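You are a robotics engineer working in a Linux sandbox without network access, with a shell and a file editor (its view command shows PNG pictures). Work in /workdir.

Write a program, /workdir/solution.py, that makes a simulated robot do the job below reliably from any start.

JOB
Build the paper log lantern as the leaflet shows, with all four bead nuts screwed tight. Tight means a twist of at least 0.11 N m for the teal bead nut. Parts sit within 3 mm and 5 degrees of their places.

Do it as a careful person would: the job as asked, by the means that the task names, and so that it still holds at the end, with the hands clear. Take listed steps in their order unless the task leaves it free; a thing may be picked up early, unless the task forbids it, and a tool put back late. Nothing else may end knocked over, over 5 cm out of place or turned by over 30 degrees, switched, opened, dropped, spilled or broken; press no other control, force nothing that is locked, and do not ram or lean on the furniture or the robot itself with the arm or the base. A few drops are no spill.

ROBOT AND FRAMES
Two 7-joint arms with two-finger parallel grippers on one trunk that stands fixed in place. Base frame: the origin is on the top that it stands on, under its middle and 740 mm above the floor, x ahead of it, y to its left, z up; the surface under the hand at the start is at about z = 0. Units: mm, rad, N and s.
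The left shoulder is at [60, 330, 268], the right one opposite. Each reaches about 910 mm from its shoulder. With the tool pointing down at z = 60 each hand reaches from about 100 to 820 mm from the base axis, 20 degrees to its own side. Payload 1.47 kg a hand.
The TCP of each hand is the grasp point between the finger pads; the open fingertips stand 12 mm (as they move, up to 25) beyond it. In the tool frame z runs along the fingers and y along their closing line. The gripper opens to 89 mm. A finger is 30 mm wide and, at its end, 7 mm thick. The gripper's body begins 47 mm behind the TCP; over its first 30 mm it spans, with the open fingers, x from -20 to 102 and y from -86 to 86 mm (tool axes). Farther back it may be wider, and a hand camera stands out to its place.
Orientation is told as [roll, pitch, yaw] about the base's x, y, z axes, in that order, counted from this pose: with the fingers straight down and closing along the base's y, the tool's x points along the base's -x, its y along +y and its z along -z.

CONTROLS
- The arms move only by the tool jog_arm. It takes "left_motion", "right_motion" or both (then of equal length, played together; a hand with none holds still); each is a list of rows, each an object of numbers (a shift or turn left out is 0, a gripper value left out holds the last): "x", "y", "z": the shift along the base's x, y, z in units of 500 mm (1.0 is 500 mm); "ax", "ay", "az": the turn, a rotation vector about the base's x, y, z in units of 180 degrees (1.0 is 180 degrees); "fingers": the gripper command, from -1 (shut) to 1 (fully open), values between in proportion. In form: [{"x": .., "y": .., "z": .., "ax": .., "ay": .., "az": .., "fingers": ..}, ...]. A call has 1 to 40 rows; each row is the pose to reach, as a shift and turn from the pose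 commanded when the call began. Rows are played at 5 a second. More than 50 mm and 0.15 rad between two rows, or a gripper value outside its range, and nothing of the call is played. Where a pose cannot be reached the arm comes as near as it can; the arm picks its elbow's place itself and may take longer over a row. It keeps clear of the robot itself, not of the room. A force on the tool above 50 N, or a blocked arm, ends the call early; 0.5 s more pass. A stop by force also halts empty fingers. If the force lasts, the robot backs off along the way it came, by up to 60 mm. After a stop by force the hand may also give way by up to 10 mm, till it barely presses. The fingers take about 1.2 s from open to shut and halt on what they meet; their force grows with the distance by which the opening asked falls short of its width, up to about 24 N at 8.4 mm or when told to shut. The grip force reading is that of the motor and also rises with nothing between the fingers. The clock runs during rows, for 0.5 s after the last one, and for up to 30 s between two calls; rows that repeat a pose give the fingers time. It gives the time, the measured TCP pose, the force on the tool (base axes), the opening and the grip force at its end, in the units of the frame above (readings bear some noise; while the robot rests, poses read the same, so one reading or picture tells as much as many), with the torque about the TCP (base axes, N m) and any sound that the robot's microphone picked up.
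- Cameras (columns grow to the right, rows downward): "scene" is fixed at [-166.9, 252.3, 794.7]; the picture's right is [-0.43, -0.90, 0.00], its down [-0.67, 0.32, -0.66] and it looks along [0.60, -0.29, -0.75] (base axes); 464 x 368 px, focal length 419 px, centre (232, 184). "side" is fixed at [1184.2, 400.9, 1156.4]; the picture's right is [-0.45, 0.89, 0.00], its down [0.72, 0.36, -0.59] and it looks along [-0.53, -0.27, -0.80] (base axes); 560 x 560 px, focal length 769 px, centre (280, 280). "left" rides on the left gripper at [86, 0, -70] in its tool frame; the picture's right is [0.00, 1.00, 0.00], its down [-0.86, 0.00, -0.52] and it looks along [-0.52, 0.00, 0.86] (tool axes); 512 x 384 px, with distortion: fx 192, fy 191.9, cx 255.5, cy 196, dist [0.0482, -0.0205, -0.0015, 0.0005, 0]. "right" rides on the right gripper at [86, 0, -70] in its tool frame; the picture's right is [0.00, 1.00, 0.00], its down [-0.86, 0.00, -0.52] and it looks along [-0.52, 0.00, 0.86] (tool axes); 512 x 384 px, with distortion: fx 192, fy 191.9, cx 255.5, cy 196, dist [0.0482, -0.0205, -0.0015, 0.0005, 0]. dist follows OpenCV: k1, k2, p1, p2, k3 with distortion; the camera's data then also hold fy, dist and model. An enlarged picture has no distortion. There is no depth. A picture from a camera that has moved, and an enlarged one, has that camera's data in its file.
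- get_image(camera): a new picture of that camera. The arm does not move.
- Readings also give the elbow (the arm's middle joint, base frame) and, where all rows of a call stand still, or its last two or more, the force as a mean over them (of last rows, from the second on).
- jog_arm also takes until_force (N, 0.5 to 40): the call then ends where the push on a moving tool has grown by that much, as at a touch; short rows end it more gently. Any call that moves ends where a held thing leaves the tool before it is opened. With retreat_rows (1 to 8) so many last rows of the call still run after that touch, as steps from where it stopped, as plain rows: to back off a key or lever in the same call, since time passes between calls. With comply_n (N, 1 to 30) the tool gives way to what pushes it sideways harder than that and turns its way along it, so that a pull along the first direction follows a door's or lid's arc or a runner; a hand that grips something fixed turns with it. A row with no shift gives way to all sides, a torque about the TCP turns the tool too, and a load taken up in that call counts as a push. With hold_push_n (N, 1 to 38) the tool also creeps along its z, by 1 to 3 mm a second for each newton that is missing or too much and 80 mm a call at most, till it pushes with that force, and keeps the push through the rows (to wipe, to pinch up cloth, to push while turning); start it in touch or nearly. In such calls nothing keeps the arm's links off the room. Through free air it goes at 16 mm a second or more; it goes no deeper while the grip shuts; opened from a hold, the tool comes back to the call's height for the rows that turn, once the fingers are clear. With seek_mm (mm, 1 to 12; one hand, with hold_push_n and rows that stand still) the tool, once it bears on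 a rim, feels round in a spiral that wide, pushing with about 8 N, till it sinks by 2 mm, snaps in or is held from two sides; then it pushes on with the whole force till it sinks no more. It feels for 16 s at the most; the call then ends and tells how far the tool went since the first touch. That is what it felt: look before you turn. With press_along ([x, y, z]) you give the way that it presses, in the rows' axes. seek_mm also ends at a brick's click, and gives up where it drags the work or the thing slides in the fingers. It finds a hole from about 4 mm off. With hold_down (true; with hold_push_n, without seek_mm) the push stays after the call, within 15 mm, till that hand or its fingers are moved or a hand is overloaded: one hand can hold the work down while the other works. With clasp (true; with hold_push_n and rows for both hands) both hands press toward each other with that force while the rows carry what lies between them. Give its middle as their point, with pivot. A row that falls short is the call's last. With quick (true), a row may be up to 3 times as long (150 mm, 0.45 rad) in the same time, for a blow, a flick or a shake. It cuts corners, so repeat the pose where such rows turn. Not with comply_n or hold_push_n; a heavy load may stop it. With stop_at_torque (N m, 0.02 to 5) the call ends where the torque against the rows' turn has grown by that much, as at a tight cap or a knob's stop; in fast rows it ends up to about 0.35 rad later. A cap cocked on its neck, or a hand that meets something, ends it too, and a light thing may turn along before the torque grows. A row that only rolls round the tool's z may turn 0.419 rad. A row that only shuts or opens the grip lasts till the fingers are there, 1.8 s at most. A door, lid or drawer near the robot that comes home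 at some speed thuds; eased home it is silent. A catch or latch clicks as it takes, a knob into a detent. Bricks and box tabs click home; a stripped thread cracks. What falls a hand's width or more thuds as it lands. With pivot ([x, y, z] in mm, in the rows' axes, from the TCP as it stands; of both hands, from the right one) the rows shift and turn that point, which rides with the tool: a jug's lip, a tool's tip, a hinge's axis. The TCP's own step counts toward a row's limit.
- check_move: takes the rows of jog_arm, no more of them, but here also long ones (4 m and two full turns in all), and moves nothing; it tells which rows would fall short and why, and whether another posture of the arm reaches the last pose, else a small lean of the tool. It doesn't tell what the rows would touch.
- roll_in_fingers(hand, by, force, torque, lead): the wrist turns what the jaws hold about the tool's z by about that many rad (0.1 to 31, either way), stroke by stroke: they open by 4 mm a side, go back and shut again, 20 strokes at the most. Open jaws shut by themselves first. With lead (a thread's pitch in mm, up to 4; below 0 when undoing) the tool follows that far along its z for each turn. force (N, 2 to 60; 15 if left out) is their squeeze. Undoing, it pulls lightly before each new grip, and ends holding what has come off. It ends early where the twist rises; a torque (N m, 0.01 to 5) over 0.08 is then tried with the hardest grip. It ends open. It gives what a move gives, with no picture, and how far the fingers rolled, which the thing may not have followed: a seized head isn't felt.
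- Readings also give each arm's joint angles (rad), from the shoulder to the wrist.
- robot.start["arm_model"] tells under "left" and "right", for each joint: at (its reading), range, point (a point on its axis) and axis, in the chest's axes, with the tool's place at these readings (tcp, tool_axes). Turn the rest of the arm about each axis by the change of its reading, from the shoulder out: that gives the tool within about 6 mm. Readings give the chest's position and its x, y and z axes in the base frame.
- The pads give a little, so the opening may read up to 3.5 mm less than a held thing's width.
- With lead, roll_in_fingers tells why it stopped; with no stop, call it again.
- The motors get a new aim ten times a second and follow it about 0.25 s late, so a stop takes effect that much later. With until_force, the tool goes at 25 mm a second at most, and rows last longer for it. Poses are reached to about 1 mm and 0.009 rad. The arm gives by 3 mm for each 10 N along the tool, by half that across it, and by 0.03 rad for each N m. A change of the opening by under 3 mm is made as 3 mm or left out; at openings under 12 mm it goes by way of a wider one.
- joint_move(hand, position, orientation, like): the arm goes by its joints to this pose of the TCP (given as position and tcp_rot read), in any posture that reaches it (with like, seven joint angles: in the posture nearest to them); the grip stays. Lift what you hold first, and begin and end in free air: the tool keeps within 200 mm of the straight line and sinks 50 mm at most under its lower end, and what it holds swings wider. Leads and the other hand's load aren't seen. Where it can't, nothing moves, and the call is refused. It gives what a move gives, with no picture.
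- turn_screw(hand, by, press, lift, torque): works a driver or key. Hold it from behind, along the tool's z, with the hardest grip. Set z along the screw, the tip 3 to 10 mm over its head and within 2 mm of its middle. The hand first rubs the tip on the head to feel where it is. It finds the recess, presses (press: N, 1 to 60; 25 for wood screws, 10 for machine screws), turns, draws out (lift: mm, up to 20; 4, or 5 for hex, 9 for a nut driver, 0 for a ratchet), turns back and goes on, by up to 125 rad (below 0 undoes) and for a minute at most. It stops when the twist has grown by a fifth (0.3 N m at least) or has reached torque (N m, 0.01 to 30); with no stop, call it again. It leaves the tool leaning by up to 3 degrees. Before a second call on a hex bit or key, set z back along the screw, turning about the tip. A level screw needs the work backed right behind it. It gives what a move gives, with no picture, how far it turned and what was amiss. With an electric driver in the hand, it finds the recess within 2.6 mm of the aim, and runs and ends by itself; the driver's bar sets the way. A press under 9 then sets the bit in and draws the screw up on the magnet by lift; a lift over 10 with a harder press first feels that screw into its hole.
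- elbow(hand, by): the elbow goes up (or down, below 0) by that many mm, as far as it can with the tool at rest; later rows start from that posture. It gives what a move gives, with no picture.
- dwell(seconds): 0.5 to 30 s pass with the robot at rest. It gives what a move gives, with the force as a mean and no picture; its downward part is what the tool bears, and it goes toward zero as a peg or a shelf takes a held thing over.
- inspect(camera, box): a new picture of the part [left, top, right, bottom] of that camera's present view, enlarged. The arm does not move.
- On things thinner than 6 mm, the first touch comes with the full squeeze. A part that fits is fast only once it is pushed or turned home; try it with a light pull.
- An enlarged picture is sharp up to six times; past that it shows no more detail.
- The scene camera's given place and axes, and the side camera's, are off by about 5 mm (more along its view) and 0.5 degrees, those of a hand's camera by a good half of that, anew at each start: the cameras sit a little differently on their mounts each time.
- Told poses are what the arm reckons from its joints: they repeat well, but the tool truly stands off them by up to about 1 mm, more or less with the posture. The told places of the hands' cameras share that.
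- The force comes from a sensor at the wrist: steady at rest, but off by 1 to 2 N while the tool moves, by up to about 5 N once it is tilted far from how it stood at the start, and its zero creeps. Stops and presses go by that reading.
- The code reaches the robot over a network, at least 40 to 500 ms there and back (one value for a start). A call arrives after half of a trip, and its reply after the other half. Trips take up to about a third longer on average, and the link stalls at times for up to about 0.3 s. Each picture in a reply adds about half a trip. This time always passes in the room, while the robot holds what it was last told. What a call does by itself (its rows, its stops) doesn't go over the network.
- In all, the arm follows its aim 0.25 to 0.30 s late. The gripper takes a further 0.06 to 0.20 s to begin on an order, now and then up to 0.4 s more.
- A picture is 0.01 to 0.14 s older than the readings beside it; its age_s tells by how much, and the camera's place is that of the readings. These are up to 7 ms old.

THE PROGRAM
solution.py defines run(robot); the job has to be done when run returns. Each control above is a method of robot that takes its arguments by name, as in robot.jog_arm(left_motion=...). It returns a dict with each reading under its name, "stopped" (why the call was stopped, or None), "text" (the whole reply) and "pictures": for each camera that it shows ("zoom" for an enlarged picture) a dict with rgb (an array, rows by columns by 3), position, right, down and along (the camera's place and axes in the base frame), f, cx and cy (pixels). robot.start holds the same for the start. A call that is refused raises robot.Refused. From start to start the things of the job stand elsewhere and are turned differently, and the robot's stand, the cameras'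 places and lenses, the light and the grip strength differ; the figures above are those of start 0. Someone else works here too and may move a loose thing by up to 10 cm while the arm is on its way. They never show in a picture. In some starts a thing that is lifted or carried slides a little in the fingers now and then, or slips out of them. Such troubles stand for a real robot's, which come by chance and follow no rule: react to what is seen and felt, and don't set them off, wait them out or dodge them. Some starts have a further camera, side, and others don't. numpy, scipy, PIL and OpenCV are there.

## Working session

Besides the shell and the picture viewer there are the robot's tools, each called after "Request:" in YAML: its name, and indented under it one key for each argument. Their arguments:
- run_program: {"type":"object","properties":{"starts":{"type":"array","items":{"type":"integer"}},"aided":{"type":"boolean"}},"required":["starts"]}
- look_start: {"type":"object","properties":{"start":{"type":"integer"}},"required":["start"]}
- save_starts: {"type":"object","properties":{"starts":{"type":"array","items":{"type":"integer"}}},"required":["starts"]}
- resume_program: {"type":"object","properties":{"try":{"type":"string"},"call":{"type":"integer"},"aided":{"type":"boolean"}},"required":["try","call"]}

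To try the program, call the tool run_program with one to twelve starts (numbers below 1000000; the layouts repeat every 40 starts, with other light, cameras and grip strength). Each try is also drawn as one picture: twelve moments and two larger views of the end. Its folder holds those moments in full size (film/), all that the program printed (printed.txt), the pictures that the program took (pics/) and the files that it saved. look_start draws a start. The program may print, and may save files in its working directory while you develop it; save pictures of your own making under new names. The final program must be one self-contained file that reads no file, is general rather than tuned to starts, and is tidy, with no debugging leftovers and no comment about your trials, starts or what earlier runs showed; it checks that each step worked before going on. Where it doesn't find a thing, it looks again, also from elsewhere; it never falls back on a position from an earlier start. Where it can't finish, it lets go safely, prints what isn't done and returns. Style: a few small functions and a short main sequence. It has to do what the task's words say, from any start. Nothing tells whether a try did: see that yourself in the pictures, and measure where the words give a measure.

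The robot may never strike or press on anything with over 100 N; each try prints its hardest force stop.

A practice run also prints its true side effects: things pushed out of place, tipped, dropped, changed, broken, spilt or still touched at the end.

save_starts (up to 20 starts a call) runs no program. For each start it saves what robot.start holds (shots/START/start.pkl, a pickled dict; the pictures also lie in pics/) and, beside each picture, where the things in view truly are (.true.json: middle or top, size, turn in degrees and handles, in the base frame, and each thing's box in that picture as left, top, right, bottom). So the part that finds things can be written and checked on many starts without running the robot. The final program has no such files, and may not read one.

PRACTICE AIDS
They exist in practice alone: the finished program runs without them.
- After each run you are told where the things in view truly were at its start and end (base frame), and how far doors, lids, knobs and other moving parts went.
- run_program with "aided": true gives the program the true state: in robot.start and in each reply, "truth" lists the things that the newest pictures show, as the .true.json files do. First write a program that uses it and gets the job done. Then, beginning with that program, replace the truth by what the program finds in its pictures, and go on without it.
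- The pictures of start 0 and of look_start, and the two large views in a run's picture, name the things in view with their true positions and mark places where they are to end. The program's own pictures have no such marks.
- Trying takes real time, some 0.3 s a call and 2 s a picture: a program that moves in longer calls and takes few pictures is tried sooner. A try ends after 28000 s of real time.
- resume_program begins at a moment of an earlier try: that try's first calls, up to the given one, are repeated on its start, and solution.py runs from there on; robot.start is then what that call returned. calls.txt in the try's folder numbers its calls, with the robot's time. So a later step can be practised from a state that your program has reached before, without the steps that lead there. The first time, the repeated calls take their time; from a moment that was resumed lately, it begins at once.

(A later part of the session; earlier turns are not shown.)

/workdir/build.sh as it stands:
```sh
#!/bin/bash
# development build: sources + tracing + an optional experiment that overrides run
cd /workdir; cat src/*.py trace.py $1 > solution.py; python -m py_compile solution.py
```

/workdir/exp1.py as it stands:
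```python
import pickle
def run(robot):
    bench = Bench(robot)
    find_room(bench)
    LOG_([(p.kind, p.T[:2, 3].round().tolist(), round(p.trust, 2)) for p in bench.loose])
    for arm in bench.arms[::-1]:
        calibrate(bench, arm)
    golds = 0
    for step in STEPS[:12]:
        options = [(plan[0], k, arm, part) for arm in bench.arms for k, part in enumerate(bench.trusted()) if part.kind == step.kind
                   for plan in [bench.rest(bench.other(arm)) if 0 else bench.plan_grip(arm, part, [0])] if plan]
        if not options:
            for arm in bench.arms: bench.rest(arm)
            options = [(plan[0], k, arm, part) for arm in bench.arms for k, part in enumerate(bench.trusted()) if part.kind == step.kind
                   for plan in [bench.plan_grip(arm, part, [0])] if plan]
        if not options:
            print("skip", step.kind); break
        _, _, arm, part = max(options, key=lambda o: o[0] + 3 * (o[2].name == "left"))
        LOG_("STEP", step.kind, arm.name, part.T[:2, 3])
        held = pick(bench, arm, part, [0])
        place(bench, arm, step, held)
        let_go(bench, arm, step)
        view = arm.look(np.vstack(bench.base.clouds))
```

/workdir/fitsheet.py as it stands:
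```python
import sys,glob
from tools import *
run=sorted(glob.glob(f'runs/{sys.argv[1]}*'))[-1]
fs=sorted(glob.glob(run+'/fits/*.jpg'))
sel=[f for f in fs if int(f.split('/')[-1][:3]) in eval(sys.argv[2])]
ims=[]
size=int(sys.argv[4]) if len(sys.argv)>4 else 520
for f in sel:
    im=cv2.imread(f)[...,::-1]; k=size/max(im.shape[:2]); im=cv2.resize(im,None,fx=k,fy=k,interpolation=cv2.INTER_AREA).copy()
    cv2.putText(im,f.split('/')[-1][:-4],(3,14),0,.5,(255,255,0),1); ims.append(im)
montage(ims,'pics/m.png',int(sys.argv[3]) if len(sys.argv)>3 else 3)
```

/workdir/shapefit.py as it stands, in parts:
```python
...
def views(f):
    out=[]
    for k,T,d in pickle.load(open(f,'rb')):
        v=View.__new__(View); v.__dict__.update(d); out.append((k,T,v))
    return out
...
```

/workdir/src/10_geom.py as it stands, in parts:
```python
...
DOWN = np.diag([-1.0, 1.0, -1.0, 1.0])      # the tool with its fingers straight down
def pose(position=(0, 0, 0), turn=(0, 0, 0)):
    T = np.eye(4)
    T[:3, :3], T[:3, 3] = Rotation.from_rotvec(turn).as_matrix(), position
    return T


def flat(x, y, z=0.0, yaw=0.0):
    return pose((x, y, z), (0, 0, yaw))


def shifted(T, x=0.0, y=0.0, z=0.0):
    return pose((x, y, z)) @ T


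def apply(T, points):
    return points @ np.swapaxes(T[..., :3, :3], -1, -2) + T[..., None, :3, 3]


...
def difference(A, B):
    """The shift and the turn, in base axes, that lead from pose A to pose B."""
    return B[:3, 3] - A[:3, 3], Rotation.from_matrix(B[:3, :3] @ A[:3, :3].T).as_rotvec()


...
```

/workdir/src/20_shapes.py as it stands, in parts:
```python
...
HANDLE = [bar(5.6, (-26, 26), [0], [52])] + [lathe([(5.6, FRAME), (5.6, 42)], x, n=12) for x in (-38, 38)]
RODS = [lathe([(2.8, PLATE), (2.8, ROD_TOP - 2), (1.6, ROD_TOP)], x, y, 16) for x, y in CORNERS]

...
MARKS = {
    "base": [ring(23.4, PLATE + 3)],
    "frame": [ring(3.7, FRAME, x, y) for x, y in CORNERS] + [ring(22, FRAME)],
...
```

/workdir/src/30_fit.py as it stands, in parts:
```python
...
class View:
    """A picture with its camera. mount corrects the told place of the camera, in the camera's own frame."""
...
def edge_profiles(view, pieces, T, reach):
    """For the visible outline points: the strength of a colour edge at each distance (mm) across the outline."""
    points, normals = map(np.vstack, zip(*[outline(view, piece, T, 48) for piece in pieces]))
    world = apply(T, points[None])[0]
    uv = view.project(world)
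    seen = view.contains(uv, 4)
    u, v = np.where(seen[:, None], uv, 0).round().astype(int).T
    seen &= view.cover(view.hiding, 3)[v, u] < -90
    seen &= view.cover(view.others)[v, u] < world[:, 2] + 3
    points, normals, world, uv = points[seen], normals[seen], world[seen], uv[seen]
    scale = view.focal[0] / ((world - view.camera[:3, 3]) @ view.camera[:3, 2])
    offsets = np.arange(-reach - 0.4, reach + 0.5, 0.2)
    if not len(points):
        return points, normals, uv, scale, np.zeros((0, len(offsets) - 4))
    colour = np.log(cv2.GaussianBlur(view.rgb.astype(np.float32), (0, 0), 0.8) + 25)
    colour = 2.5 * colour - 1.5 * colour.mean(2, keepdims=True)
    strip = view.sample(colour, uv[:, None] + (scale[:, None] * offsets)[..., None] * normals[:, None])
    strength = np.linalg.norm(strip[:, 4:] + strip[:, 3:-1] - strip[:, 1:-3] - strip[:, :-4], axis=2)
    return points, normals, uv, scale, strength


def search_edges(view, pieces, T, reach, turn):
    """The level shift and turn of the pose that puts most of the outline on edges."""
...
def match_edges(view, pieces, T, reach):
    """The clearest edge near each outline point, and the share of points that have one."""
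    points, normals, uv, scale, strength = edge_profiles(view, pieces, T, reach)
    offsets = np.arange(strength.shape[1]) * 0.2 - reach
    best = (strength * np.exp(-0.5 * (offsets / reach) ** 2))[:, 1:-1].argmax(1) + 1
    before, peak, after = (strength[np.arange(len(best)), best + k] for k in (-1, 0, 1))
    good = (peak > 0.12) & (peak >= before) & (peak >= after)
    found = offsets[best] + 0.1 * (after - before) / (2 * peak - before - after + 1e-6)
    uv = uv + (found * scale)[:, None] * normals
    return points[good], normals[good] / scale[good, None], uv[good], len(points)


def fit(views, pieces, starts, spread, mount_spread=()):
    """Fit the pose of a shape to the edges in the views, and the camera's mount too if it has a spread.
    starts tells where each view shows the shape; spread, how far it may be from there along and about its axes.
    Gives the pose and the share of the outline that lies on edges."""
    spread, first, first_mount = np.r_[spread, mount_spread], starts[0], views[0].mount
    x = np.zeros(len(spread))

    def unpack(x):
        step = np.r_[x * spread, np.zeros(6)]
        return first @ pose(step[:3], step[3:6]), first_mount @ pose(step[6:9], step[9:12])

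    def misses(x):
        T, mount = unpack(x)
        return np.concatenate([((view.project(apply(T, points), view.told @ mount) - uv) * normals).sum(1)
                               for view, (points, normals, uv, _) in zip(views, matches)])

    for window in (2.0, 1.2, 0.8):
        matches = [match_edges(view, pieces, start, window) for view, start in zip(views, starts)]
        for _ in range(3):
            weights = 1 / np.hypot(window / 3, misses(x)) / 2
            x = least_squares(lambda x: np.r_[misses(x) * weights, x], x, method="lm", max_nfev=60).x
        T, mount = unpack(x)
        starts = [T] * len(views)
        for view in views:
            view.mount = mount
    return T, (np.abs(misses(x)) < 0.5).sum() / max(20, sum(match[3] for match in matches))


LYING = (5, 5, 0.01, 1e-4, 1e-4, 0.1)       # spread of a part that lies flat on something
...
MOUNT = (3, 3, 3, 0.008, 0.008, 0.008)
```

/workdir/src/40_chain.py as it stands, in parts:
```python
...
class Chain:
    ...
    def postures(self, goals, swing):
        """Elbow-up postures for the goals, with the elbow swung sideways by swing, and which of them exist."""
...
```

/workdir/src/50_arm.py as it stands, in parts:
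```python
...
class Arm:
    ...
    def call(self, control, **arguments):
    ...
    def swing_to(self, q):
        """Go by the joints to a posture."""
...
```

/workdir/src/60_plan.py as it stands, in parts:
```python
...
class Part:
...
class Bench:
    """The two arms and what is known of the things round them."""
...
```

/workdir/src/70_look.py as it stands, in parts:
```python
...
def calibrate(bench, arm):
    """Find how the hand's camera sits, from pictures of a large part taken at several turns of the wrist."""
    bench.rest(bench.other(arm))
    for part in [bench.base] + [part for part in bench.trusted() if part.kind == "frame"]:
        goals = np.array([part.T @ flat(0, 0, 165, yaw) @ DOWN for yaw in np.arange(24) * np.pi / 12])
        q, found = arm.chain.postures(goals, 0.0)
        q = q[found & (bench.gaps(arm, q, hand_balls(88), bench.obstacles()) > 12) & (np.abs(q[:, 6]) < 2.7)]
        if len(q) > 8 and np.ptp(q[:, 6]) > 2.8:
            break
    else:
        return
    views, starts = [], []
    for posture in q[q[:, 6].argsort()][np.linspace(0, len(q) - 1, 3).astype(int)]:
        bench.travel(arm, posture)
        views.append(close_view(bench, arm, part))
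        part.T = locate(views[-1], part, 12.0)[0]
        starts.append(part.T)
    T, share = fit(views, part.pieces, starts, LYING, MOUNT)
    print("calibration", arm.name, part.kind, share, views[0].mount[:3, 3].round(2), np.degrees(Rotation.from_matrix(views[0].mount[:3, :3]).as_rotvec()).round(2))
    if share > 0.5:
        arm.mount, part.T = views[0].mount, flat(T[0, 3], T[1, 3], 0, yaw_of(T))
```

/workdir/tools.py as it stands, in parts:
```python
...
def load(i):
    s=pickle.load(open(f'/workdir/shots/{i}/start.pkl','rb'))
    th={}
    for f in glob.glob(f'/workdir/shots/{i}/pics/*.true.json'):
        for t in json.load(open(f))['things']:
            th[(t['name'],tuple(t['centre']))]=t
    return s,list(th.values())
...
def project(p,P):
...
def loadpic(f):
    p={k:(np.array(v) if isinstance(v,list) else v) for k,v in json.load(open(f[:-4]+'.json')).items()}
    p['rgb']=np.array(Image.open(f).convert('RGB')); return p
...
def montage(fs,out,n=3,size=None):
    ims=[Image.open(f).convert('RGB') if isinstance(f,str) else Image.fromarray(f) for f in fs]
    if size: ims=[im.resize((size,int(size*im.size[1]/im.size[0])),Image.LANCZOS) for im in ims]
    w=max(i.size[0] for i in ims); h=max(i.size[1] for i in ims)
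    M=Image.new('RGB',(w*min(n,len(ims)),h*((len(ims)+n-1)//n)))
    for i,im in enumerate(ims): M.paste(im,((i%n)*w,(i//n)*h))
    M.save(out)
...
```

View /workdir/pics/m.png

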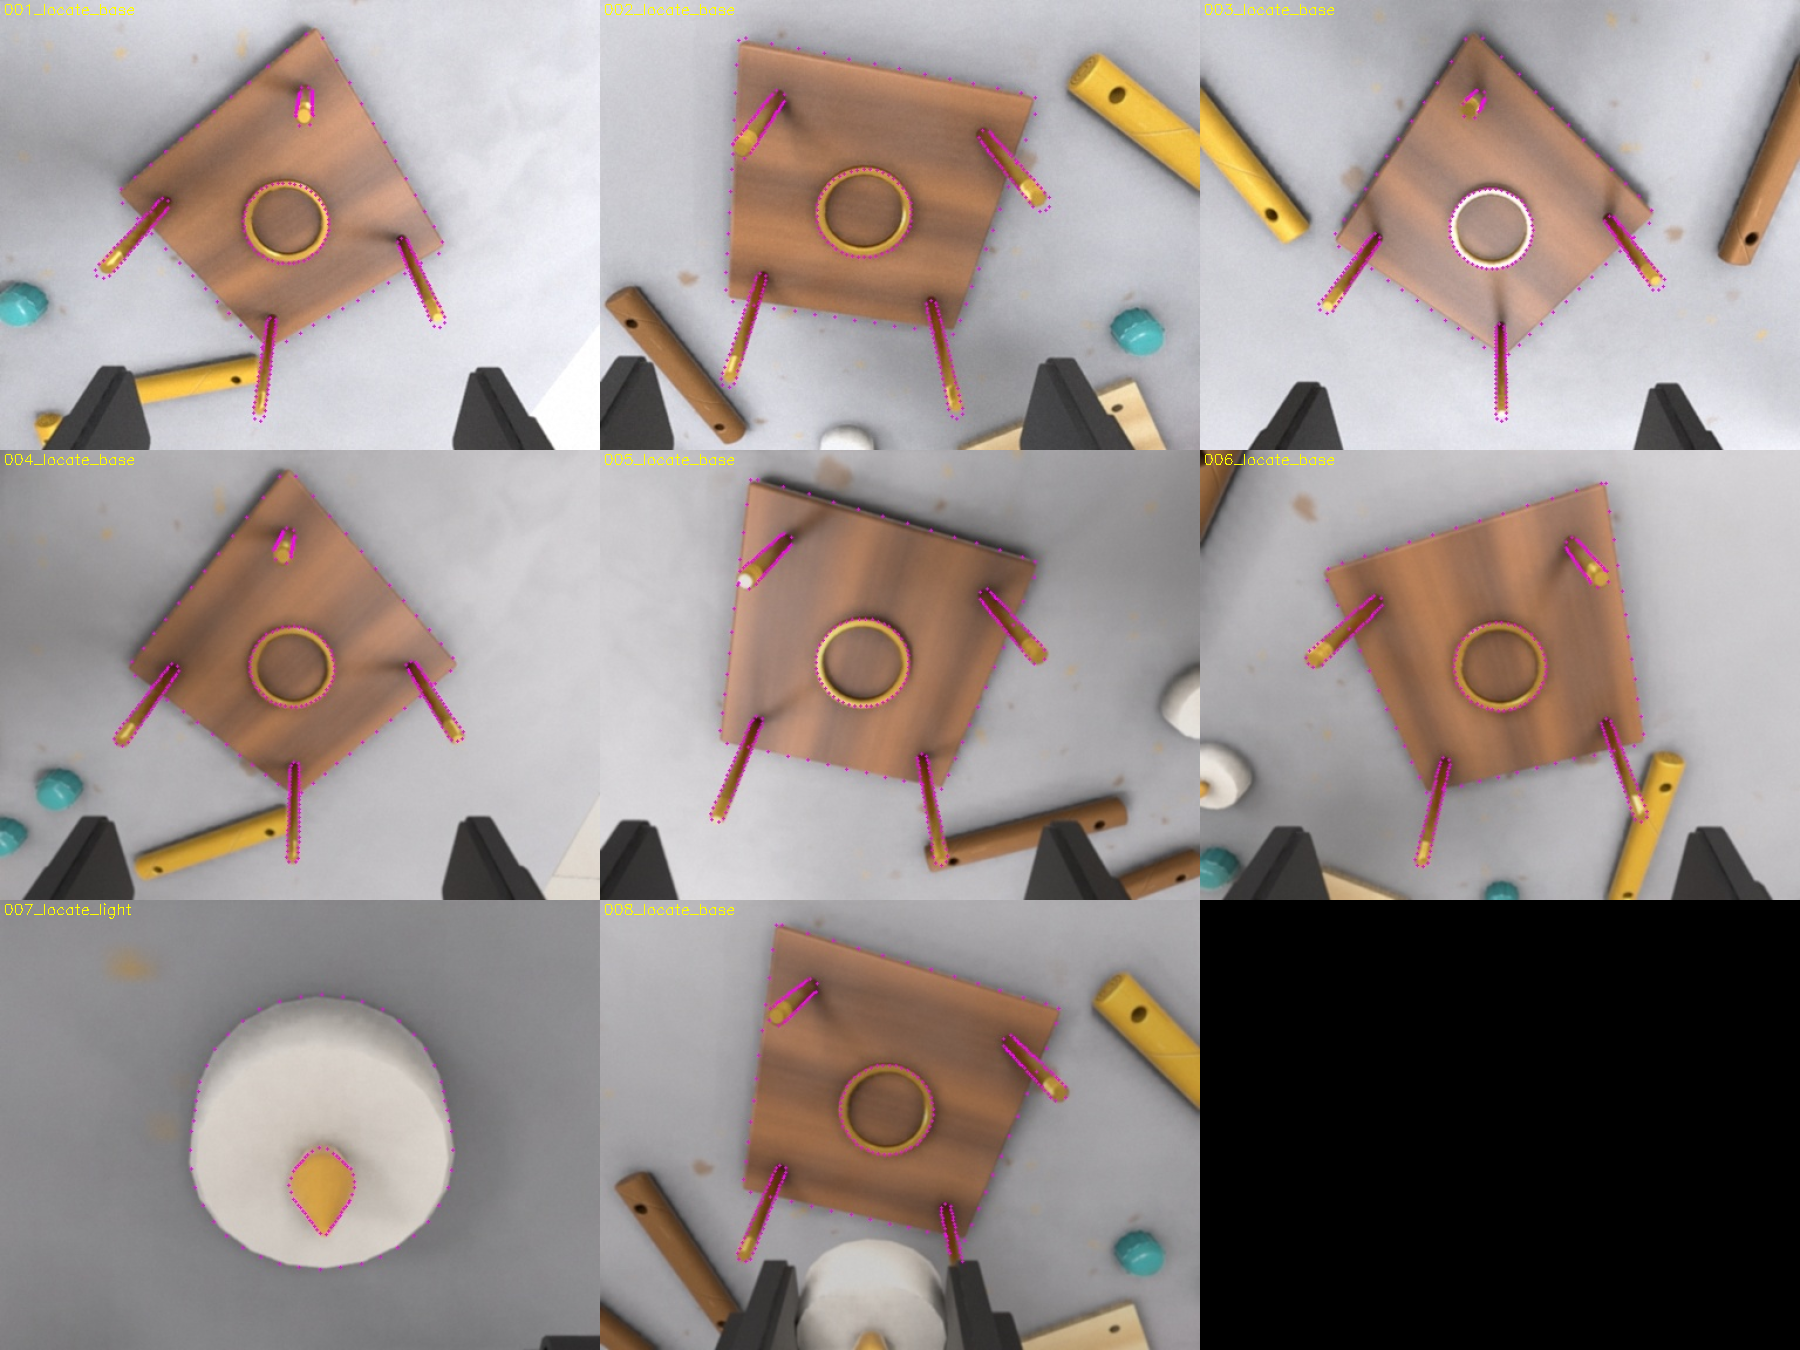

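```bash
cd /workdir && python -c "
from tools import *
import collections
S=collections.defaultdict(collections.Counter)
for i in range(40):
    for t in load(i)[1]: S[t['name']][tuple(t['size'])]+=1
for k,v in S.items(): print(k,dict(v))
"; ls runs/008_start12/pics; cat runs/008_start12/pics/0*_zoom.json | head -c 900; cat shots/12/pics/000_left.json;  cat shots/0/pics/000_left.json
```

```text
lantern base {(132.0, 132.0, 95.0): 40}
battery tea light {(38.0, 38.0, 35.0): 40}
red card shade {(54.0, 54.0, 60.0): 40}
gold paper log {(128.0, 18.0, 16.0): 160}
brown paper log {(128.0, 18.0, 16.0): 160}
lantern top frame {(128.0, 128.0, 60.0): 40}
teal bead nut {(25.0, 25.0, 22.0): 160}
000_left.json
000_left.png
000_right.json
000_right.png
000_scene.json
000_scene.png
000_side.json
000_side.png
008_scene.json
008_scene.png
009_right.json
009_right.png
010_left.json
010_left.png
012_side.json
012_side.png
016_left.json
016_left.png
020_right.json
020_right.png
023_left.json
023_left.png
026_right.json
026_right.png
030_zoom.json
030_zoom.png
033_zoom.json
033_zoom.png
036_zoom.json
036_zoom.png
044_zoom.json
044_zoom.png
047_zoom.json
047_zoom.png
049_zoom.json
049_zoom.png
053_left.json
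053_left.png
056_zoom.json
056_zoom.png
063_zoom.json
063_zoom.png
{"position": [323.5, 141.7, 234.1], "right": [-0.2577, 0.9663, 0.0007], "down": [0.825, 0.2196, 0.5206], "along": [0.5029, 0.1346, -0.8538], "f": 358.3, "cx": 264.1, "cy": 253.8, "age_s": 0.117}{"position": [450.3, 238.8, 234.2], "right": [0.8679, -0.4967, -0.002], "down": [-0.4236, -0.7423, 0.5192], "along": [-0.2593, -0.4498, -0.8547], "f": 409.8, "cx": 218.5, "cy": 237.3, "age_s": 0.111}{"position": [407.5, 77.5, 234.3], "right": [-1.0, -0.0038, -0.0015], "down": [-0.004, 0.8536, 0.5209], "along": [-0.0006, 0.5209, -0.8536], "f": 343.0, "cx": 252.5, "cy": 270.0, "age_s": 0.095}{"position": [323.6, 147.1, 235.3], "right": [-0.0821, 0.9966, 0.0017], "down": [0.8534, 0.0694, 0.5166], "along": [0.5147, 0.044, -0.8562], "f": 353.4, "cx": 257.7, "cy": 252.0, "age_s": 0.093}{"position": [488.6, 117.6, 235.5], "right": [-0.4249, -0.9053, 0.001], "down": [-0.7745, 0.3641, 0.5173], "along": [-0{"position": [248.2, 204.1, 446.7], "right": [0.0007, 1.0, 0.0011], "down": [0.8556, -0.0011, 0.5176], "along": [0.5176, 0.0006, -0.8556], "f": 192.0, "cx": 255.5, "cy": 196.0, "fy": 191.9, "dist": [0.0482, -0.0205, -0.0015, 0.0005, 0], "model": "radial", "age_s": 0.11}{"position": [285.4, 124.6, 372.3], "right": [-0.0016, 1.0, 0.0008], "down": [0.856, 0.001, 0.5171], "along": [0.5171, 0.0016, -0.856], "f": 192.0, "cx": 255.5, "cy": 196.0, "fy": 191.9, "dist": [0.0482, -0.0205, -0.0015, 0.0005, 0], "model": "radial", "age_s": 0.023}
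```

```bash
cd /workdir && cat > cal1.py <<'EOF'
from tools import *; from dbg import *
g=src(); globals().update(g)
import sys
def fit2(views,pieces,starts,spread,mount_spread=(),windows=(4,4,3,2,1.2,.8,.8)):
    spread, first, first_mount = np.r_[spread, mount_spread], starts[0], views[0].mount
    x = np.zeros(len(spread))
    def unpack(x):
        step = np.r_[x * spread, np.zeros(6)]
        return first @ pose(step[:3], step[3:6]), first_mount @ pose(step[6:9], step[9:12])
    def misses(x):
        T, mount = unpack(x)
        return np.concatenate([((view.project(apply(T, points), view.told @ mount) - uv) * normals).sum(1) for view, (points, normals, uv, _) in zip(views, matches)])
    for window in windows:
        matches = [match_edges(view, pieces, start, window) for view, start in zip(views, starts)]
        for _ in range(3):
            weights = 1 / np.hypot(window / 3, misses(x)) / 2
            x = least_squares(lambda x: np.r_[misses(x) * weights, x], x, method="lm", max_nfev=60).x
        T, mount = unpack(x); starts = [T] * len(views)
        for view in views: view.mount = mount
        print(window,(np.abs(misses(x)) < 0.5).sum() / sum(m[3] for m in matches),np.median(abs(misses(x))).round(2),T[:3,3].round(1),mount[:3,3].round(2),np.degrees(Rotation.from_matrix(mount[:3,:3]).as_rotvec()).round(2))
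    return T
P=Part('base',None)
ims=[]
for fs,st in (((30,33,36),((409.8,151.3),(405.5,154),(410.4,153.9))),((44,47,49),((405.8,148.6),(410.6,156.6),(402.9,151.9)))):
    vs=[View(loadpic(f'runs/008_start12/pics/{n:03d}_zoom.png')) for n in fs]
    T=fit2(vs,P.pieces,[flat(*s,0,np.radians(50)) for s in st],LYING,MOUNT)
    for v in vs:
        im=cv2.resize(v.rgb,None,fx=1.2,fy=1.2,interpolation=cv2.INTER_CUBIC)
        for u in edge_profiles(v,P.pieces,T,1.)[2]: cv2.circle(im,tuple(int(k) for k in ((u+.5)*1.2-.5).round()),1,(255,0,255),-1)
        ims.append(im)
montage(ims,'pics/m.png',3)
EOF
python cal1.py
```

```text
4 0.4930555555555556 0.37 [408.  153.3  -0. ] [ 2.45  1.51 -3.62] [ 0.12  0.02 -0.09]
4 0.5486111111111112 0.36 [408.  153.4  -0. ] [ 2.56  1.54 -4.32] [ 0.01 -0.01 -0.11]
3 0.5428240740740741 0.33 [408.  153.4  -0. ] [ 2.58  1.65 -4.21] [ 0.05 -0.01 -0.11]
2 0.5069444444444444 0.25 [408.  153.4  -0. ] [ 2.64  1.5  -4.2 ] [ 0.02 -0.03 -0.13]
1.2 0.42939814814814814 0.18 [408.  153.4  -0. ] [ 2.63  1.53 -4.24] [ 0.03 -0.03 -0.13]
0.8 0.2743055555555556 0.1 [408.1 153.3  -0. ] [ 2.57  1.61 -4.19] [ 0.06 -0.01 -0.12]
0.8 0.28703703703703703 0.11 [408.1 153.3  -0. ] [ 2.5   1.52 -4.12] [ 0.06  0.   -0.1 ]
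4 0.5509259259259259 0.35 [407.2 153.2  -0. ] [3.86 1.43 0.04] [-0.11  0.16 -0.07]
4 0.5439814814814815 0.33 [407.2 153.2  -0. ] [ 3.79  1.42 -0.14] [-0.13  0.18 -0.05]
3 0.5358796296296297 0.3 [407.2 153.2  -0. ] [3.77 1.22 0.16] [-0.16  0.18 -0.05]
2 0.4895833333333333 0.23 [407.2 153.2  -0. ] [3.73 1.16 0.38] [-0.15  0.2  -0.04]
1.2 0.3958333333333333 0.16 [407.2 153.2  -0. ] [3.65 1.08 0.48] [-0.16  0.22 -0.03]
0.8 0.2511574074074074 0.08 [407.2 153.2  -0. ] [3.57 1.13 0.49] [-0.15  0.24 -0.01]
0.8 0.2511574074074074 0.08 [407.1 153.2  -0. ] [3.64 1.07 0.49] [-0.16  0.22 -0.02]
```

View /workdir/pics/m.png

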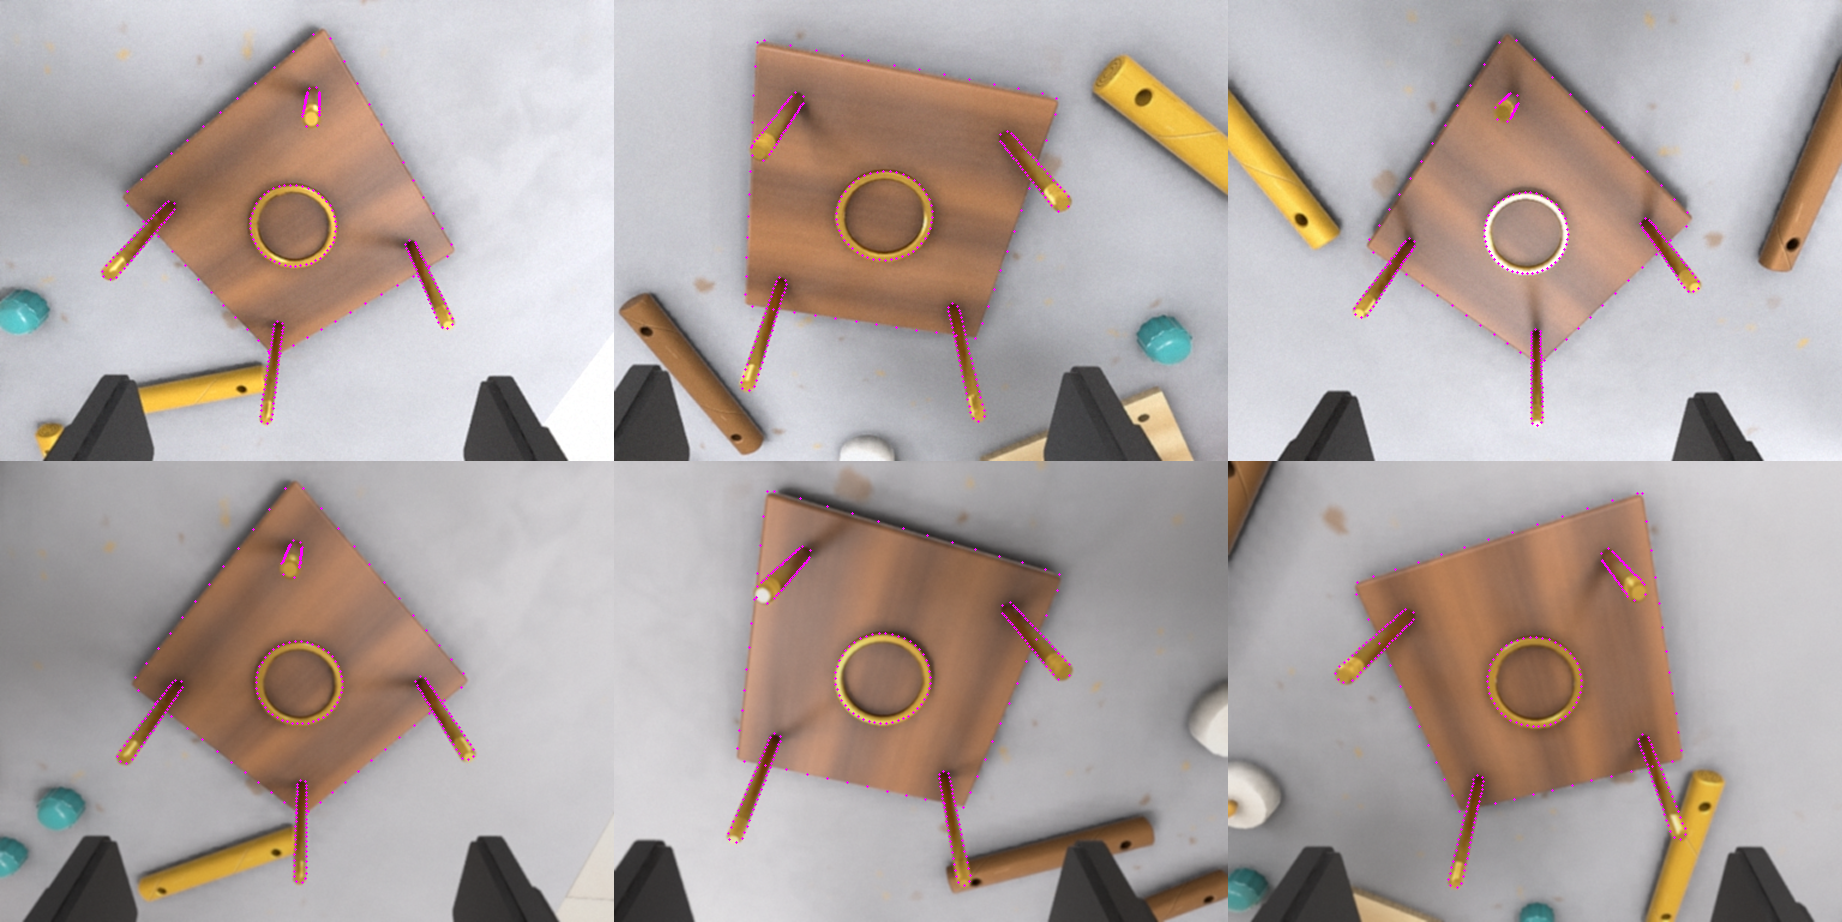

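```bash
cd /workdir && python - <<'EOF'
s=open('src/30_fit.py').read()
s=s.replace('''    return points, normals, uv, scale, strength


def search''','''    return points, normals, uv, scale, strength * np.maximum(1, 5 / scale)[:, None]


def search''')
s=s.replace("def fit(views, pieces, starts, spread, mount_spread=()):","def fit(views, pieces, starts, spread, mount_spread=(), windows=(2.5, 1.5, 1.2)):").replace("for window in (2.0, 1.2, 0.8):","for window in windows:")
s=s.replace("weights = 1 / np.hypot(window / 3, misses(x)) / 2","weights = 1 / np.hypot(window / 5, misses(x)) / 2")
open('src/30_fit.py','w').write(s)
s=open('src/70_look.py').read()
s=s.replace("fit(views, part.pieces, starts, LYING, MOUNT)","fit(views, part.pieces, starts, LYING, MOUNT, (4, 4, 3, 2, 1.5, 1.2))")
open('src/70_look.py','w').write(s)
EOF
sed -i 's/windows=(4,4,3,2,1.2,.8,.8)/windows=(4,4,3,2,1.5,1.2)/; s#window / 3#window / 5#' cal1.py; python cal1.py
cat > cal2.py <<'EOF'
exec(open('cal1.py').read().split("P=Part")[0])
P=Part('base',None)
for fs,st in (((30,33,36),((409.8,151.3),(405.5,154),(410.4,153.9))),((44,47,49),((405.8,148.6),(410.6,156.6),(402.9,151.9)))):
    vs=[View(loadpic(f'runs/008_start12/pics/{n:03d}_zoom.png')) for n in fs]
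    T,sh=fit(vs,P.pieces,[flat(*s,0,np.radians(50)) for s in st],LYING,MOUNT,(4,4,3,2,1.5,1.2))
    for k,pc in enumerate(P.pieces):
      for v in vs:
        points, normals, uv, n = match_edges(v,[pc],T,1.5)
        m=((v.project(apply(T, points)) - uv) * normals).sum(1)
        _,nr,u0,sc,st_=edge_profiles(v,[pc],T,1.5)
        c=v.project(apply(T,pc)).mean(0); sgn=np.sign(((uv-c)*normals).sum(1))
        print(k,n,len(m),'outward bias',np.median(-m*sgn).round(2),'mad',np.median(abs(m-np.median(m))).round(2),'str',np.median(st_.max(1)).round(2),end=' | ')
      print()
EOF
python cal2.py
```

```text
4 0.49189814814814814 0.38 [408.  153.3  -0. ] [ 2.57  1.78 -3.64] [ 0.19 -0.02 -0.12]
4 0.5486111111111112 0.35 [408.  153.4  -0. ] [ 2.63  1.53 -4.32] [ 0.01 -0.03 -0.13]
3 0.5416666666666666 0.34 [408.  153.4  -0. ] [ 2.64  1.63 -4.29] [ 0.04 -0.03 -0.13]
2 0.5173611111111112 0.26 [408.1 153.4  -0. ] [ 2.71  1.58 -4.22] [ 0.04 -0.05 -0.14]
1.5 0.45601851851851855 0.18 [408.  153.4  -0. ] [ 2.66  1.6  -4.15] [ 0.06 -0.04 -0.14]
1.2 0.41203703703703703 0.17 [408.1 153.3  -0. ] [ 2.7   1.57 -4.11] [ 0.07 -0.05 -0.14]
4 0.5555555555555556 0.36 [407.2 153.1  -0. ] [3.91 1.4  0.13] [-0.1   0.15 -0.09]
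4 0.5497685185185185 0.35 [407.2 153.2  -0. ] [3.83 1.38 0.  ] [-0.14  0.18 -0.06]
3 0.5439814814814815 0.31 [407.2 153.2  -0. ] [3.84 1.17 0.08] [-0.17  0.17 -0.07]
2 0.48148148148148145 0.24 [407.2 153.2  -0. ] [3.85 1.15 0.19] [-0.17  0.18 -0.06]
1.5 0.45601851851851855 0.17 [407.2 153.2  -0. ] [3.71 1.04 0.26] [-0.19  0.21 -0.03]
1.2 0.39699074074074076 0.18 [407.2 153.2  -0. ] [3.75 1.04 0.25] [-0.19  0.21 -0.05]
0 48 36 outward bias -0.04 mad 0.09 str 1.51 | 0 48 15 outward bias -0.18 mad 0.22 str 1.47 | 0 48 38 outward bias -0.01 mad 0.11 str 1.35 | 
1 48 21 outward bias -0.19 mad 0.16 str 3.19 | 1 48 36 outward bias -0.04 mad 0.1 str 1.26 | 1 48 13 outward bias -0.55 mad 0.06 str 4.13 | 
2 48 27 outward bias -0.32 mad 0.07 str 2.79 | 2 48 22 outward bias -0.28 mad 0.26 str 2.86 | 2 48 27 outward bias -0.08 mad 0.23 str 1.2 | 
3 48 32 outward bias 0.01 mad 0.14 str 1.07 | 3 48 28 outward bias -0.33 mad 0.18 str 3.15 | 3 48 24 outward bias -0.38 mad 0.19 str 2.99 | 
4 48 21 outward bias -0.32 mad 0.17 str 3.19 | 4 48 36 outward bias -0.07 mad 0.1 str 1.68 | 4 48 21 outward bias -0.19 mad 0.19 str 3.24 | 
5 48 22 outward bias 0.04 mad 0.14 str 1.82 | 5 48 28 outward bias 0.22 mad 0.29 str 1.71 | 5 48 30 outward bias 0.1 mad 0.27 str 1.94 | 
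0 48 34 outward bias -0.1 mad 0.05 str 1.4 | 0 48 32 outward bias -0.07 mad 0.07 str 1.41 | 0 48 24 outward bias -0.13 mad 0.17 str 1.5 | 
1 48 19 outward bias -0.26 mad 0.13 str 2.76 | 1 48 13 outward bias -0.36 mad 0.17 str 3.32 | 1 48 37 outward bias -0.09 mad 0.2 str 1.06 | 
2 48 18 outward bias -0.36 mad 0.18 str 2.65 | 2 48 31 outward bias -0.24 mad 0.1 str 2.08 | 2 48 16 outward bias -0.27 mad 0.18 str 2.69 | 
3 48 32 outward bias 0.15 mad 0.14 str 1.11 | 3 48 13 outward bias 0.0 mad 0.52 str 3.11 | 3 48 28 outward bias -0.18 mad 0.1 str 1.96 | 
4 48 12 outward bias -0.31 mad 0.18 str 2.85 | 4 48 47 outward bias -0.08 mad 0.06 str 1.88 | 4 48 10 outward bias -0.37 mad 0.2 str 2.26 | 
5 48 17 outward bias 0.09 mad 0.11 str 1.54 | 5 48 26 outward bias -0.04 mad 0.23 str 1.65 | 5 48 20 outward bias 0.02 mad 0.11 str 1.31 | 
```

```bash
cd /workdir && python - <<'EOF'
s=open('src/30_fit.py').read()
s=s.replace('''    best = (strength * np.exp(-0.5 * (offsets / reach) ** 2))[:, 1:-1].argmax(1) + 1
''','''    peaks = (strength[:, 1:-1] >= strength[:, :-2]) & (strength[:, 1:-1] >= strength[:, 2:])
    best = (peaks * (strength * np.exp(-0.5 * (offsets / reach) ** 2))[:, 1:-1]).argmax(1) + 1
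''')
s=s.replace("colour = np.log(cv2.GaussianBlur(view.rgb.astype(np.float32), (0, 0), 0.8) + 25)","colour = 1.6 * np.log(cv2.GaussianBlur(view.rgb.astype(np.float32), (0, 0), 0.8) + 120)")
open('src/30_fit.py','w').write(s)
EOF
python cal1.py | sed -n '6p;12p'; python cal2.py
```

```text
1.2 0.7766203703703703 0.25 [408.  153.4  -0. ] [ 2.48  1.78 -3.82] [ 0.17  0.   -0.1 ]
1.2 0.7592592592592593 0.27 [407.2 153.2   0. ] [3.68 1.04 0.68] [-0.11  0.22 -0.05]
0 48 48 outward bias -0.16 mad 0.22 str 1.5 | 0 48 46 outward bias -0.72 mad 0.23 str 1.4 | 0 48 48 outward bias -0.06 mad 0.18 str 1.34 | 
1 48 48 outward bias -0.22 mad 0.13 str 2.71 | 1 48 48 outward bias -0.01 mad 0.12 str 1.06 | 1 48 48 outward bias -0.47 mad 0.11 str 3.38 | 
2 48 48 outward bias -0.17 mad 0.09 str 2.54 | 2 48 48 outward bias -0.36 mad 0.19 str 2.36 | 2 48 46 outward bias -0.07 mad 0.36 str 1.14 | 
3 48 48 outward bias -0.19 mad 0.36 str 0.86 | 3 48 48 outward bias -0.25 mad 0.13 str 2.74 | 3 48 48 outward bias -0.22 mad 0.14 str 2.54 | 
4 48 48 outward bias -0.35 mad 0.22 str 2.65 | 4 48 48 outward bias -0.09 mad 0.15 str 1.27 | 4 48 48 outward bias -0.23 mad 0.15 str 2.58 | 
5 48 48 outward bias 0.31 mad 0.29 str 1.87 | 5 48 48 outward bias 0.26 mad 0.12 str 1.7 | 5 48 48 outward bias 0.18 mad 0.3 str 1.95 | 
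0 48 48 outward bias -0.18 mad 0.19 str 1.31 | 0 48 48 outward bias -0.23 mad 0.23 str 1.36 | 0 48 48 outward bias -0.45 mad 0.23 str 1.41 | 
1 48 48 outward bias -0.28 mad 0.12 str 2.14 | 1 48 48 outward bias -0.33 mad 0.14 str 2.59 | 1 48 48 outward bias -0.03 mad 0.21 str 0.83 | 
2 48 48 outward bias -0.31 mad 0.13 str 2.26 | 2 48 47 outward bias -0.11 mad 0.1 str 1.42 | 2 48 48 outward bias -0.35 mad 0.16 str 2.18 | 
3 48 47 outward bias 0.16 mad 0.15 str 0.98 | 3 48 47 outward bias -0.39 mad 0.18 str 1.96 | 3 48 47 outward bias -0.17 mad 0.11 str 1.34 | 
4 48 48 outward bias -0.55 mad 0.2 str 2.16 | 4 48 48 outward bias 0.01 mad 0.07 str 1.55 | 4 48 46 outward bias -0.4 mad 0.23 str 1.83 | 
5 48 48 outward bias 0.37 mad 0.27 str 1.53 | 5 48 48 outward bias 0.12 mad 0.31 str 1.77 | 5 48 48 outward bias 0.29 mad 0.15 str 1.25 | 
```

```bash
cd /workdir && sed -i 's/lathe(\[(2.8, PLATE), (2.8, ROD_TOP - 2), (1.6, ROD_TOP)\]/lathe([(2.6, PLATE), (2.6, ROD_TOP - 1.5), (1.8, ROD_TOP)]/; s/ring(23.4, PLATE + 3)/ring(23.6, PLATE + 3)/' src/20_shapes.py && ./build.sh exp1.py
```

```text
(no output)
```

Request:
run_program:
  starts: [12]

```text
start 12: the program crashed; ended at 146 s after 60 calls; force stops 0; side effects: none; picture: runs/009_start12/film.png
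truly, at the start (base frame, mm): lantern base middle [407.0, 153.0, 48.0], turned -40.0 degrees; battery tea light middle [305.0, -6.0, 18.0], turned 3.0 degrees; red card shade middle [552.0, -160.0, 30.0], turned -89.0 degrees; gold paper log middle [698.0, 161.0, 8.0], turned -58.0 degrees; gold paper log middle [695.0, -206.0, 8.0], turned -132.0 degrees; brown paper log middle [109.0, -46.0, 8.0], turned -74.0 degrees; brown paper log middle [252.0, 111.0, 8.0], turned -96.0 degrees; gold paper log middle [554.0, 104.0, 8.0], turned 118.0 degrees; gold paper log middle [681.0, 23.0, 8.0], turned -169.0 degrees; brown paper log middle [225.0, -126.0, 8.0], turned 41.0 degrees; brown paper log middle [169.0, 69.0, 8.0], turned -82.0 degrees; lantern top frame middle [440.0, -110.0, 30.0], turned 3.0 degrees; teal bead nut middle [559.0, -50.0, 11.0], turned 150.0 degrees; teal bead nut middle [511.0, 0.0, 11.0], turned -27.0 degrees; teal bead nut middle [408.0, -221.0, 11.0], turned 87.0 degrees; teal bead nut middle [329.0, -85.0, 11.0], turned 177.0 degrees
truly, at the end (base frame, mm): lantern base middle [407.0, 153.0, 48.0], turned -40.0 degrees; battery tea light middle [407.0, 154.0, 32.0], turned -20.0 degrees; red card shade middle [552.0, -160.0, 30.0], turned -89.0 degrees; gold paper log middle [698.0, 161.0, 8.0], turned -58.0 degrees; gold paper log middle [695.0, -206.0, 8.0], turned -132.0 degrees; brown paper log middle [109.0, -46.0, 8.0], turned -74.0 degrees; brown paper log middle [252.0, 111.0, 8.0], turned -96.0 degrees; gold paper log middle [554.0, 104.0, 8.0], turned 118.0 degrees; gold paper log middle [681.0, 23.0, 8.0], turned -169.0 degrees; brown paper log middle [225.0, -126.0, 8.0], turned 41.0 degrees; brown paper log middle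 [169.0, 69.0, 8.0], turned -82.0 degrees; lantern top frame middle [440.0, -110.0, 30.0], turned 3.0 degrees; teal bead nut middle [559.0, -50.0, 11.0], turned 150.0 degrees; teal bead nut middle [511.0, 0.0, 11.0], turned -27.0 degrees; teal bead nut middle [408.0, -221.0, 11.0], turned 87.0 degrees; teal bead nut middle [329.0, -85.0, 11.0], turned 177.0 degrees
calibration right base 0.8587962962962963 [ 2.47  2.27 -3.91] [ 0.29 -0.02 -0.12]
calibration left base 0.8298611111111112 [3.91 1.13 0.74] [-0.06  0.2  -0.1 ]
Traceback (most recent call last):
  File "solution.py", line 1101, in run
    held = pick(bench, arm, part, [0])
  File "solution.py", line 977, in pick
    raise Trouble(f"the {NAMES[part.kind]} is out of reach")
<run_path>.Trouble: the shade is out of reach
```

```bash
cd /workdir && tail -n 26 runs/009_start12/trace.txt | cut -c1-230; python fitsheet.py 009 'range(8,10)' 3 600
```

```text
  [102.2] l joint_move   ->  p=[408.1, 153.5, 165.6] r=[0.002, -0.002, -0.953] F=[0.2, 0.6, 0.1] M=[-0.1, 0.02, 0.0] w=88.8/0.0 
  #6 locate base share=0.83 at [402.7 151.7  -0. ] yaw=50.3 moved [-8.98  2.78 -0.  ] [-0.  0. -0.]
STEP light left [302.  -4.]
  [105.8] l jog_arm 2 rows to [0 0 0] f=0.12739571589627952  ->  p=[408.2, 153.5, 165.6] r=[0.002, -0.002, -0.955] F=[0.2, 0.6, 0.1] M=[-0.09, 0.02, 0.01] w=50.0/0.0 
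  [107.7] l joint_move   ->  p=[301.7, -4.4, 180.7] r=[0.003, 0.002, -1.574] F=[0.1, 0.3, 0.3] M=[-0.06, 0.01, 0.0] w=50.0/0.2 
  [111.3] l jog_arm 4 rows to [  3.3  -2.6 -80.2] f=None  ->  p=[305.6, -7.4, 100.3] r=[-0.005, -0.004, -1.571] F=[0.1, 0.4, 0.3] M=[-0.06, 0.0, 0.01] w=50.0/0.0 
  #7 locate light share=0.97 at [305.4  -5.8  -0. ] yaw=0.0 moved [ 0.4   1.23 -0.  ] [0. 0. 0.]
  [113.1] l jog_arm 2 rows to [ -0.2   1.6 -29.8] f=None  ->  p=[305.1, -5.4, 70.5] r=[0.002, 0.002, -1.571] F=[0.3, 0.4, 0.1] M=[-0.06, 0.03, 0.01] w=50.0/0.1 
  [116.1] l jog_arm 11 rows to [  0.3  -0.4 -40. ] f=None {'until_force': 5} ->  p=[305.5, -5.7, 30.9] r=[0.002, 0.002, -1.571] F=[0.0, -0.1, 0.1] M=[0.0, 0.01, 0.02] w=50.0/0.0 
  [118.0] l jog_arm 2 rows to [0 0 0] f=-0.3686583990980834  ->  p=[305.4, -5.6, 30.9] r=[0.002, 0.002, -1.571] F=[0.0, 0.0, 0.3] M=[0.01, 0.0, 0.02] w=38.0/22.6 
  [121.0] l jog_arm 11 rows to [ -0.3  -0.3 150. ] f=None  ->  p=[304.8, -6.2, 180.9] r=[0.002, 0.002, -1.571] F=[0.2, 0.4, -0.3] M=[-0.08, 0.02, 0.0] w=38.0/23.1 
  [123.3] l joint_move   ->  p=[406.9, 153.2, 181.6] r=[-0.002, 0.0, -1.996] F=[0.2, 0.0, 0.0] M=[0.0, 0.02, -0.01] w=38.0/22.7 
  #8 locate base share=0.80 at [407.4 152.8  -0. ] yaw=50.4 moved [-0.18 -0.34 -0.  ] [ 0.   0.  -0.1]
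  #9 held light share=0.91 at [406.4 151.5 150.3] yaw=65.6 moved [-1.55 -0.35 -0.43] [-0.1 -0.3  0. ]
  [125.6] l jog_arm 2 rows to [  0.3   1.7 -47.4] f=None  ->  p=[407.6, 154.6, 134.1] r=[0.005, 0.003, -2.007] F=[0.2, 0.6, 0.0] M=[-0.09, 0.03, 0.0] w=38.0/22.5 
  [128.1] l jog_arm 8 rows to [ -0.4   0.3 -80.9] f=None  ->  p=[406.6, 155.3, 52.8] r=[0.0, -0.004, -1.997] F=[0.3, 0.4, -0.1] M=[-0.05, 0.02, 0.01] w=38.0/23.1 
  [129.3] l jog_arm 2 rows to [ 0.6 -0.4  0.4] f=None  ->  p=[407.4, 154.3, 53.8] r=[0.0, -0.004, -1.997] F=[0.0, 0.4, 0.1] M=[-0.06, -0.02, 0.0] w=38.0/22.5 
  [130.6] l jog_arm 2 rows to [-0.2  0.6 -0.6] f=None  ->  p=[407.3, 154.6, 52.6] r=[0.0, -0.004, -1.997] F=[0.1, 0.2, -0.1] M=[-0.03, -0.01, 0.01] w=38.0/22.7 
  [131.8] l jog_arm 2 rows to [-0.1  0.3  0.6] f=None  ->  p=[407.4, 155.8, 53.4] r=[-0.006, 0.007, -2.006] F=[0.1, 0.4, 0.0] M=[-0.06, 0.0, 0.01] w=38.0/22.6 
  [133.8] l jog_arm 6 rows to [-0.2 -0.9 -7.9] f=None {'until_force': 4} ->  p=[407.4, 154.0, 45.9] r=[0.0, -0.005, -1.997] F=[1.0, -1.5, 0.2] M=[-0.09, 0.02, 0.0] w=38.0/22.6 
   seat light True 0.39955700823134777
  [135.5] l jog_arm 2 rows to [0 0 0] f=0.03720405862457721  ->  p=[407.1, 154.5, 45.5] r=[0.0, -0.005, -1.997] F=[0.2, 0.1, 0.0] M=[-0.01, 0.02, 0.0] w=46.8/0.0 
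  [139.3] l jog_arm 15 rows to [  0.    0.  149.5] f=None  ->  p=[406.5, 154.9, 195.3] r=[0.002, -0.005, -1.997] F=[0.2, 0.4, 0.1] M=[-0.05, 0.02, 0.0] w=46.8/0.1 
STEP shade left [ 546. -156.]
  [142.1] l jog_arm 2 rows to [0 0 0] f=0.5332581736189401  ->  p=[406.6, 154.9, 195.0] r=[0.0, -0.005, -1.997] F=[0.1, 0.3, 0.1] M=[-0.04, 0.01, 0.0] w=68.8/0.1 
  [145.2] l joint_move   ->  p=[545.7, -156.4, 199.7] r=[-0.002, -0.004, -2.356] F=[0.3, 0.1, 0.3] M=[-0.01, 0.03, 0.0] w=68.8/0.1 
```

View /workdir/pics/m.png

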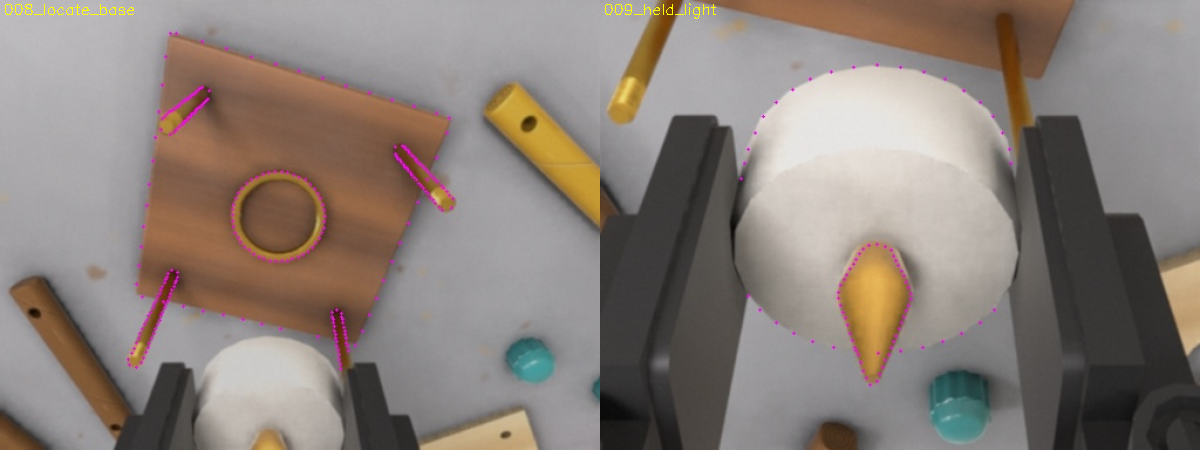

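```bash
cd /workdir && cat > exp2.py <<'EOF'
def run(robot):
    bench = Bench(robot); arm = bench.arms[0]
    goal = flat(420, 150, 250, 1.0) @ DOWN
    arm.swing_to(arm.chain.postures(goal[None], 0.)[0][0])
    cmd = goal.copy()
    def go(d, n=1, rest=0, **o):
        nonlocal cmd
        rows = [dict(zip("xyz", (np.array(d) / 500 * min(1, k / n)).tolist())) for k in range(1, n + rest + 1)]
        arm.call("jog_arm", left_motion=rows, **o)
        cmd = shifted(cmd, *d)
        s, t = difference(cmd, arm.tool)
        print(d, n, rest, s.round(1), (t * 1000).round(0), (arm.q * 1000).round())
    go((0, 0, 0)); go((0, 0, 0), 1, 5)
    for k in range(6): go((0, 0, -3), 2)
    for k in range(3): go((0, 0, -10), 5)
    for k in range(3): go((0, 0, 5), 2)
    for k in range(4): go((0.5, 0, 0), 1)
    for k in range(4): go((0, -0.5, 0), 1)
    for k in range(3): go((0, 0, -10), 6, until_force=4)
    for k in range(3): go((0, 0, -10), 6, 5)
EOF
./build.sh exp2.py
```

```text
(no output)
```

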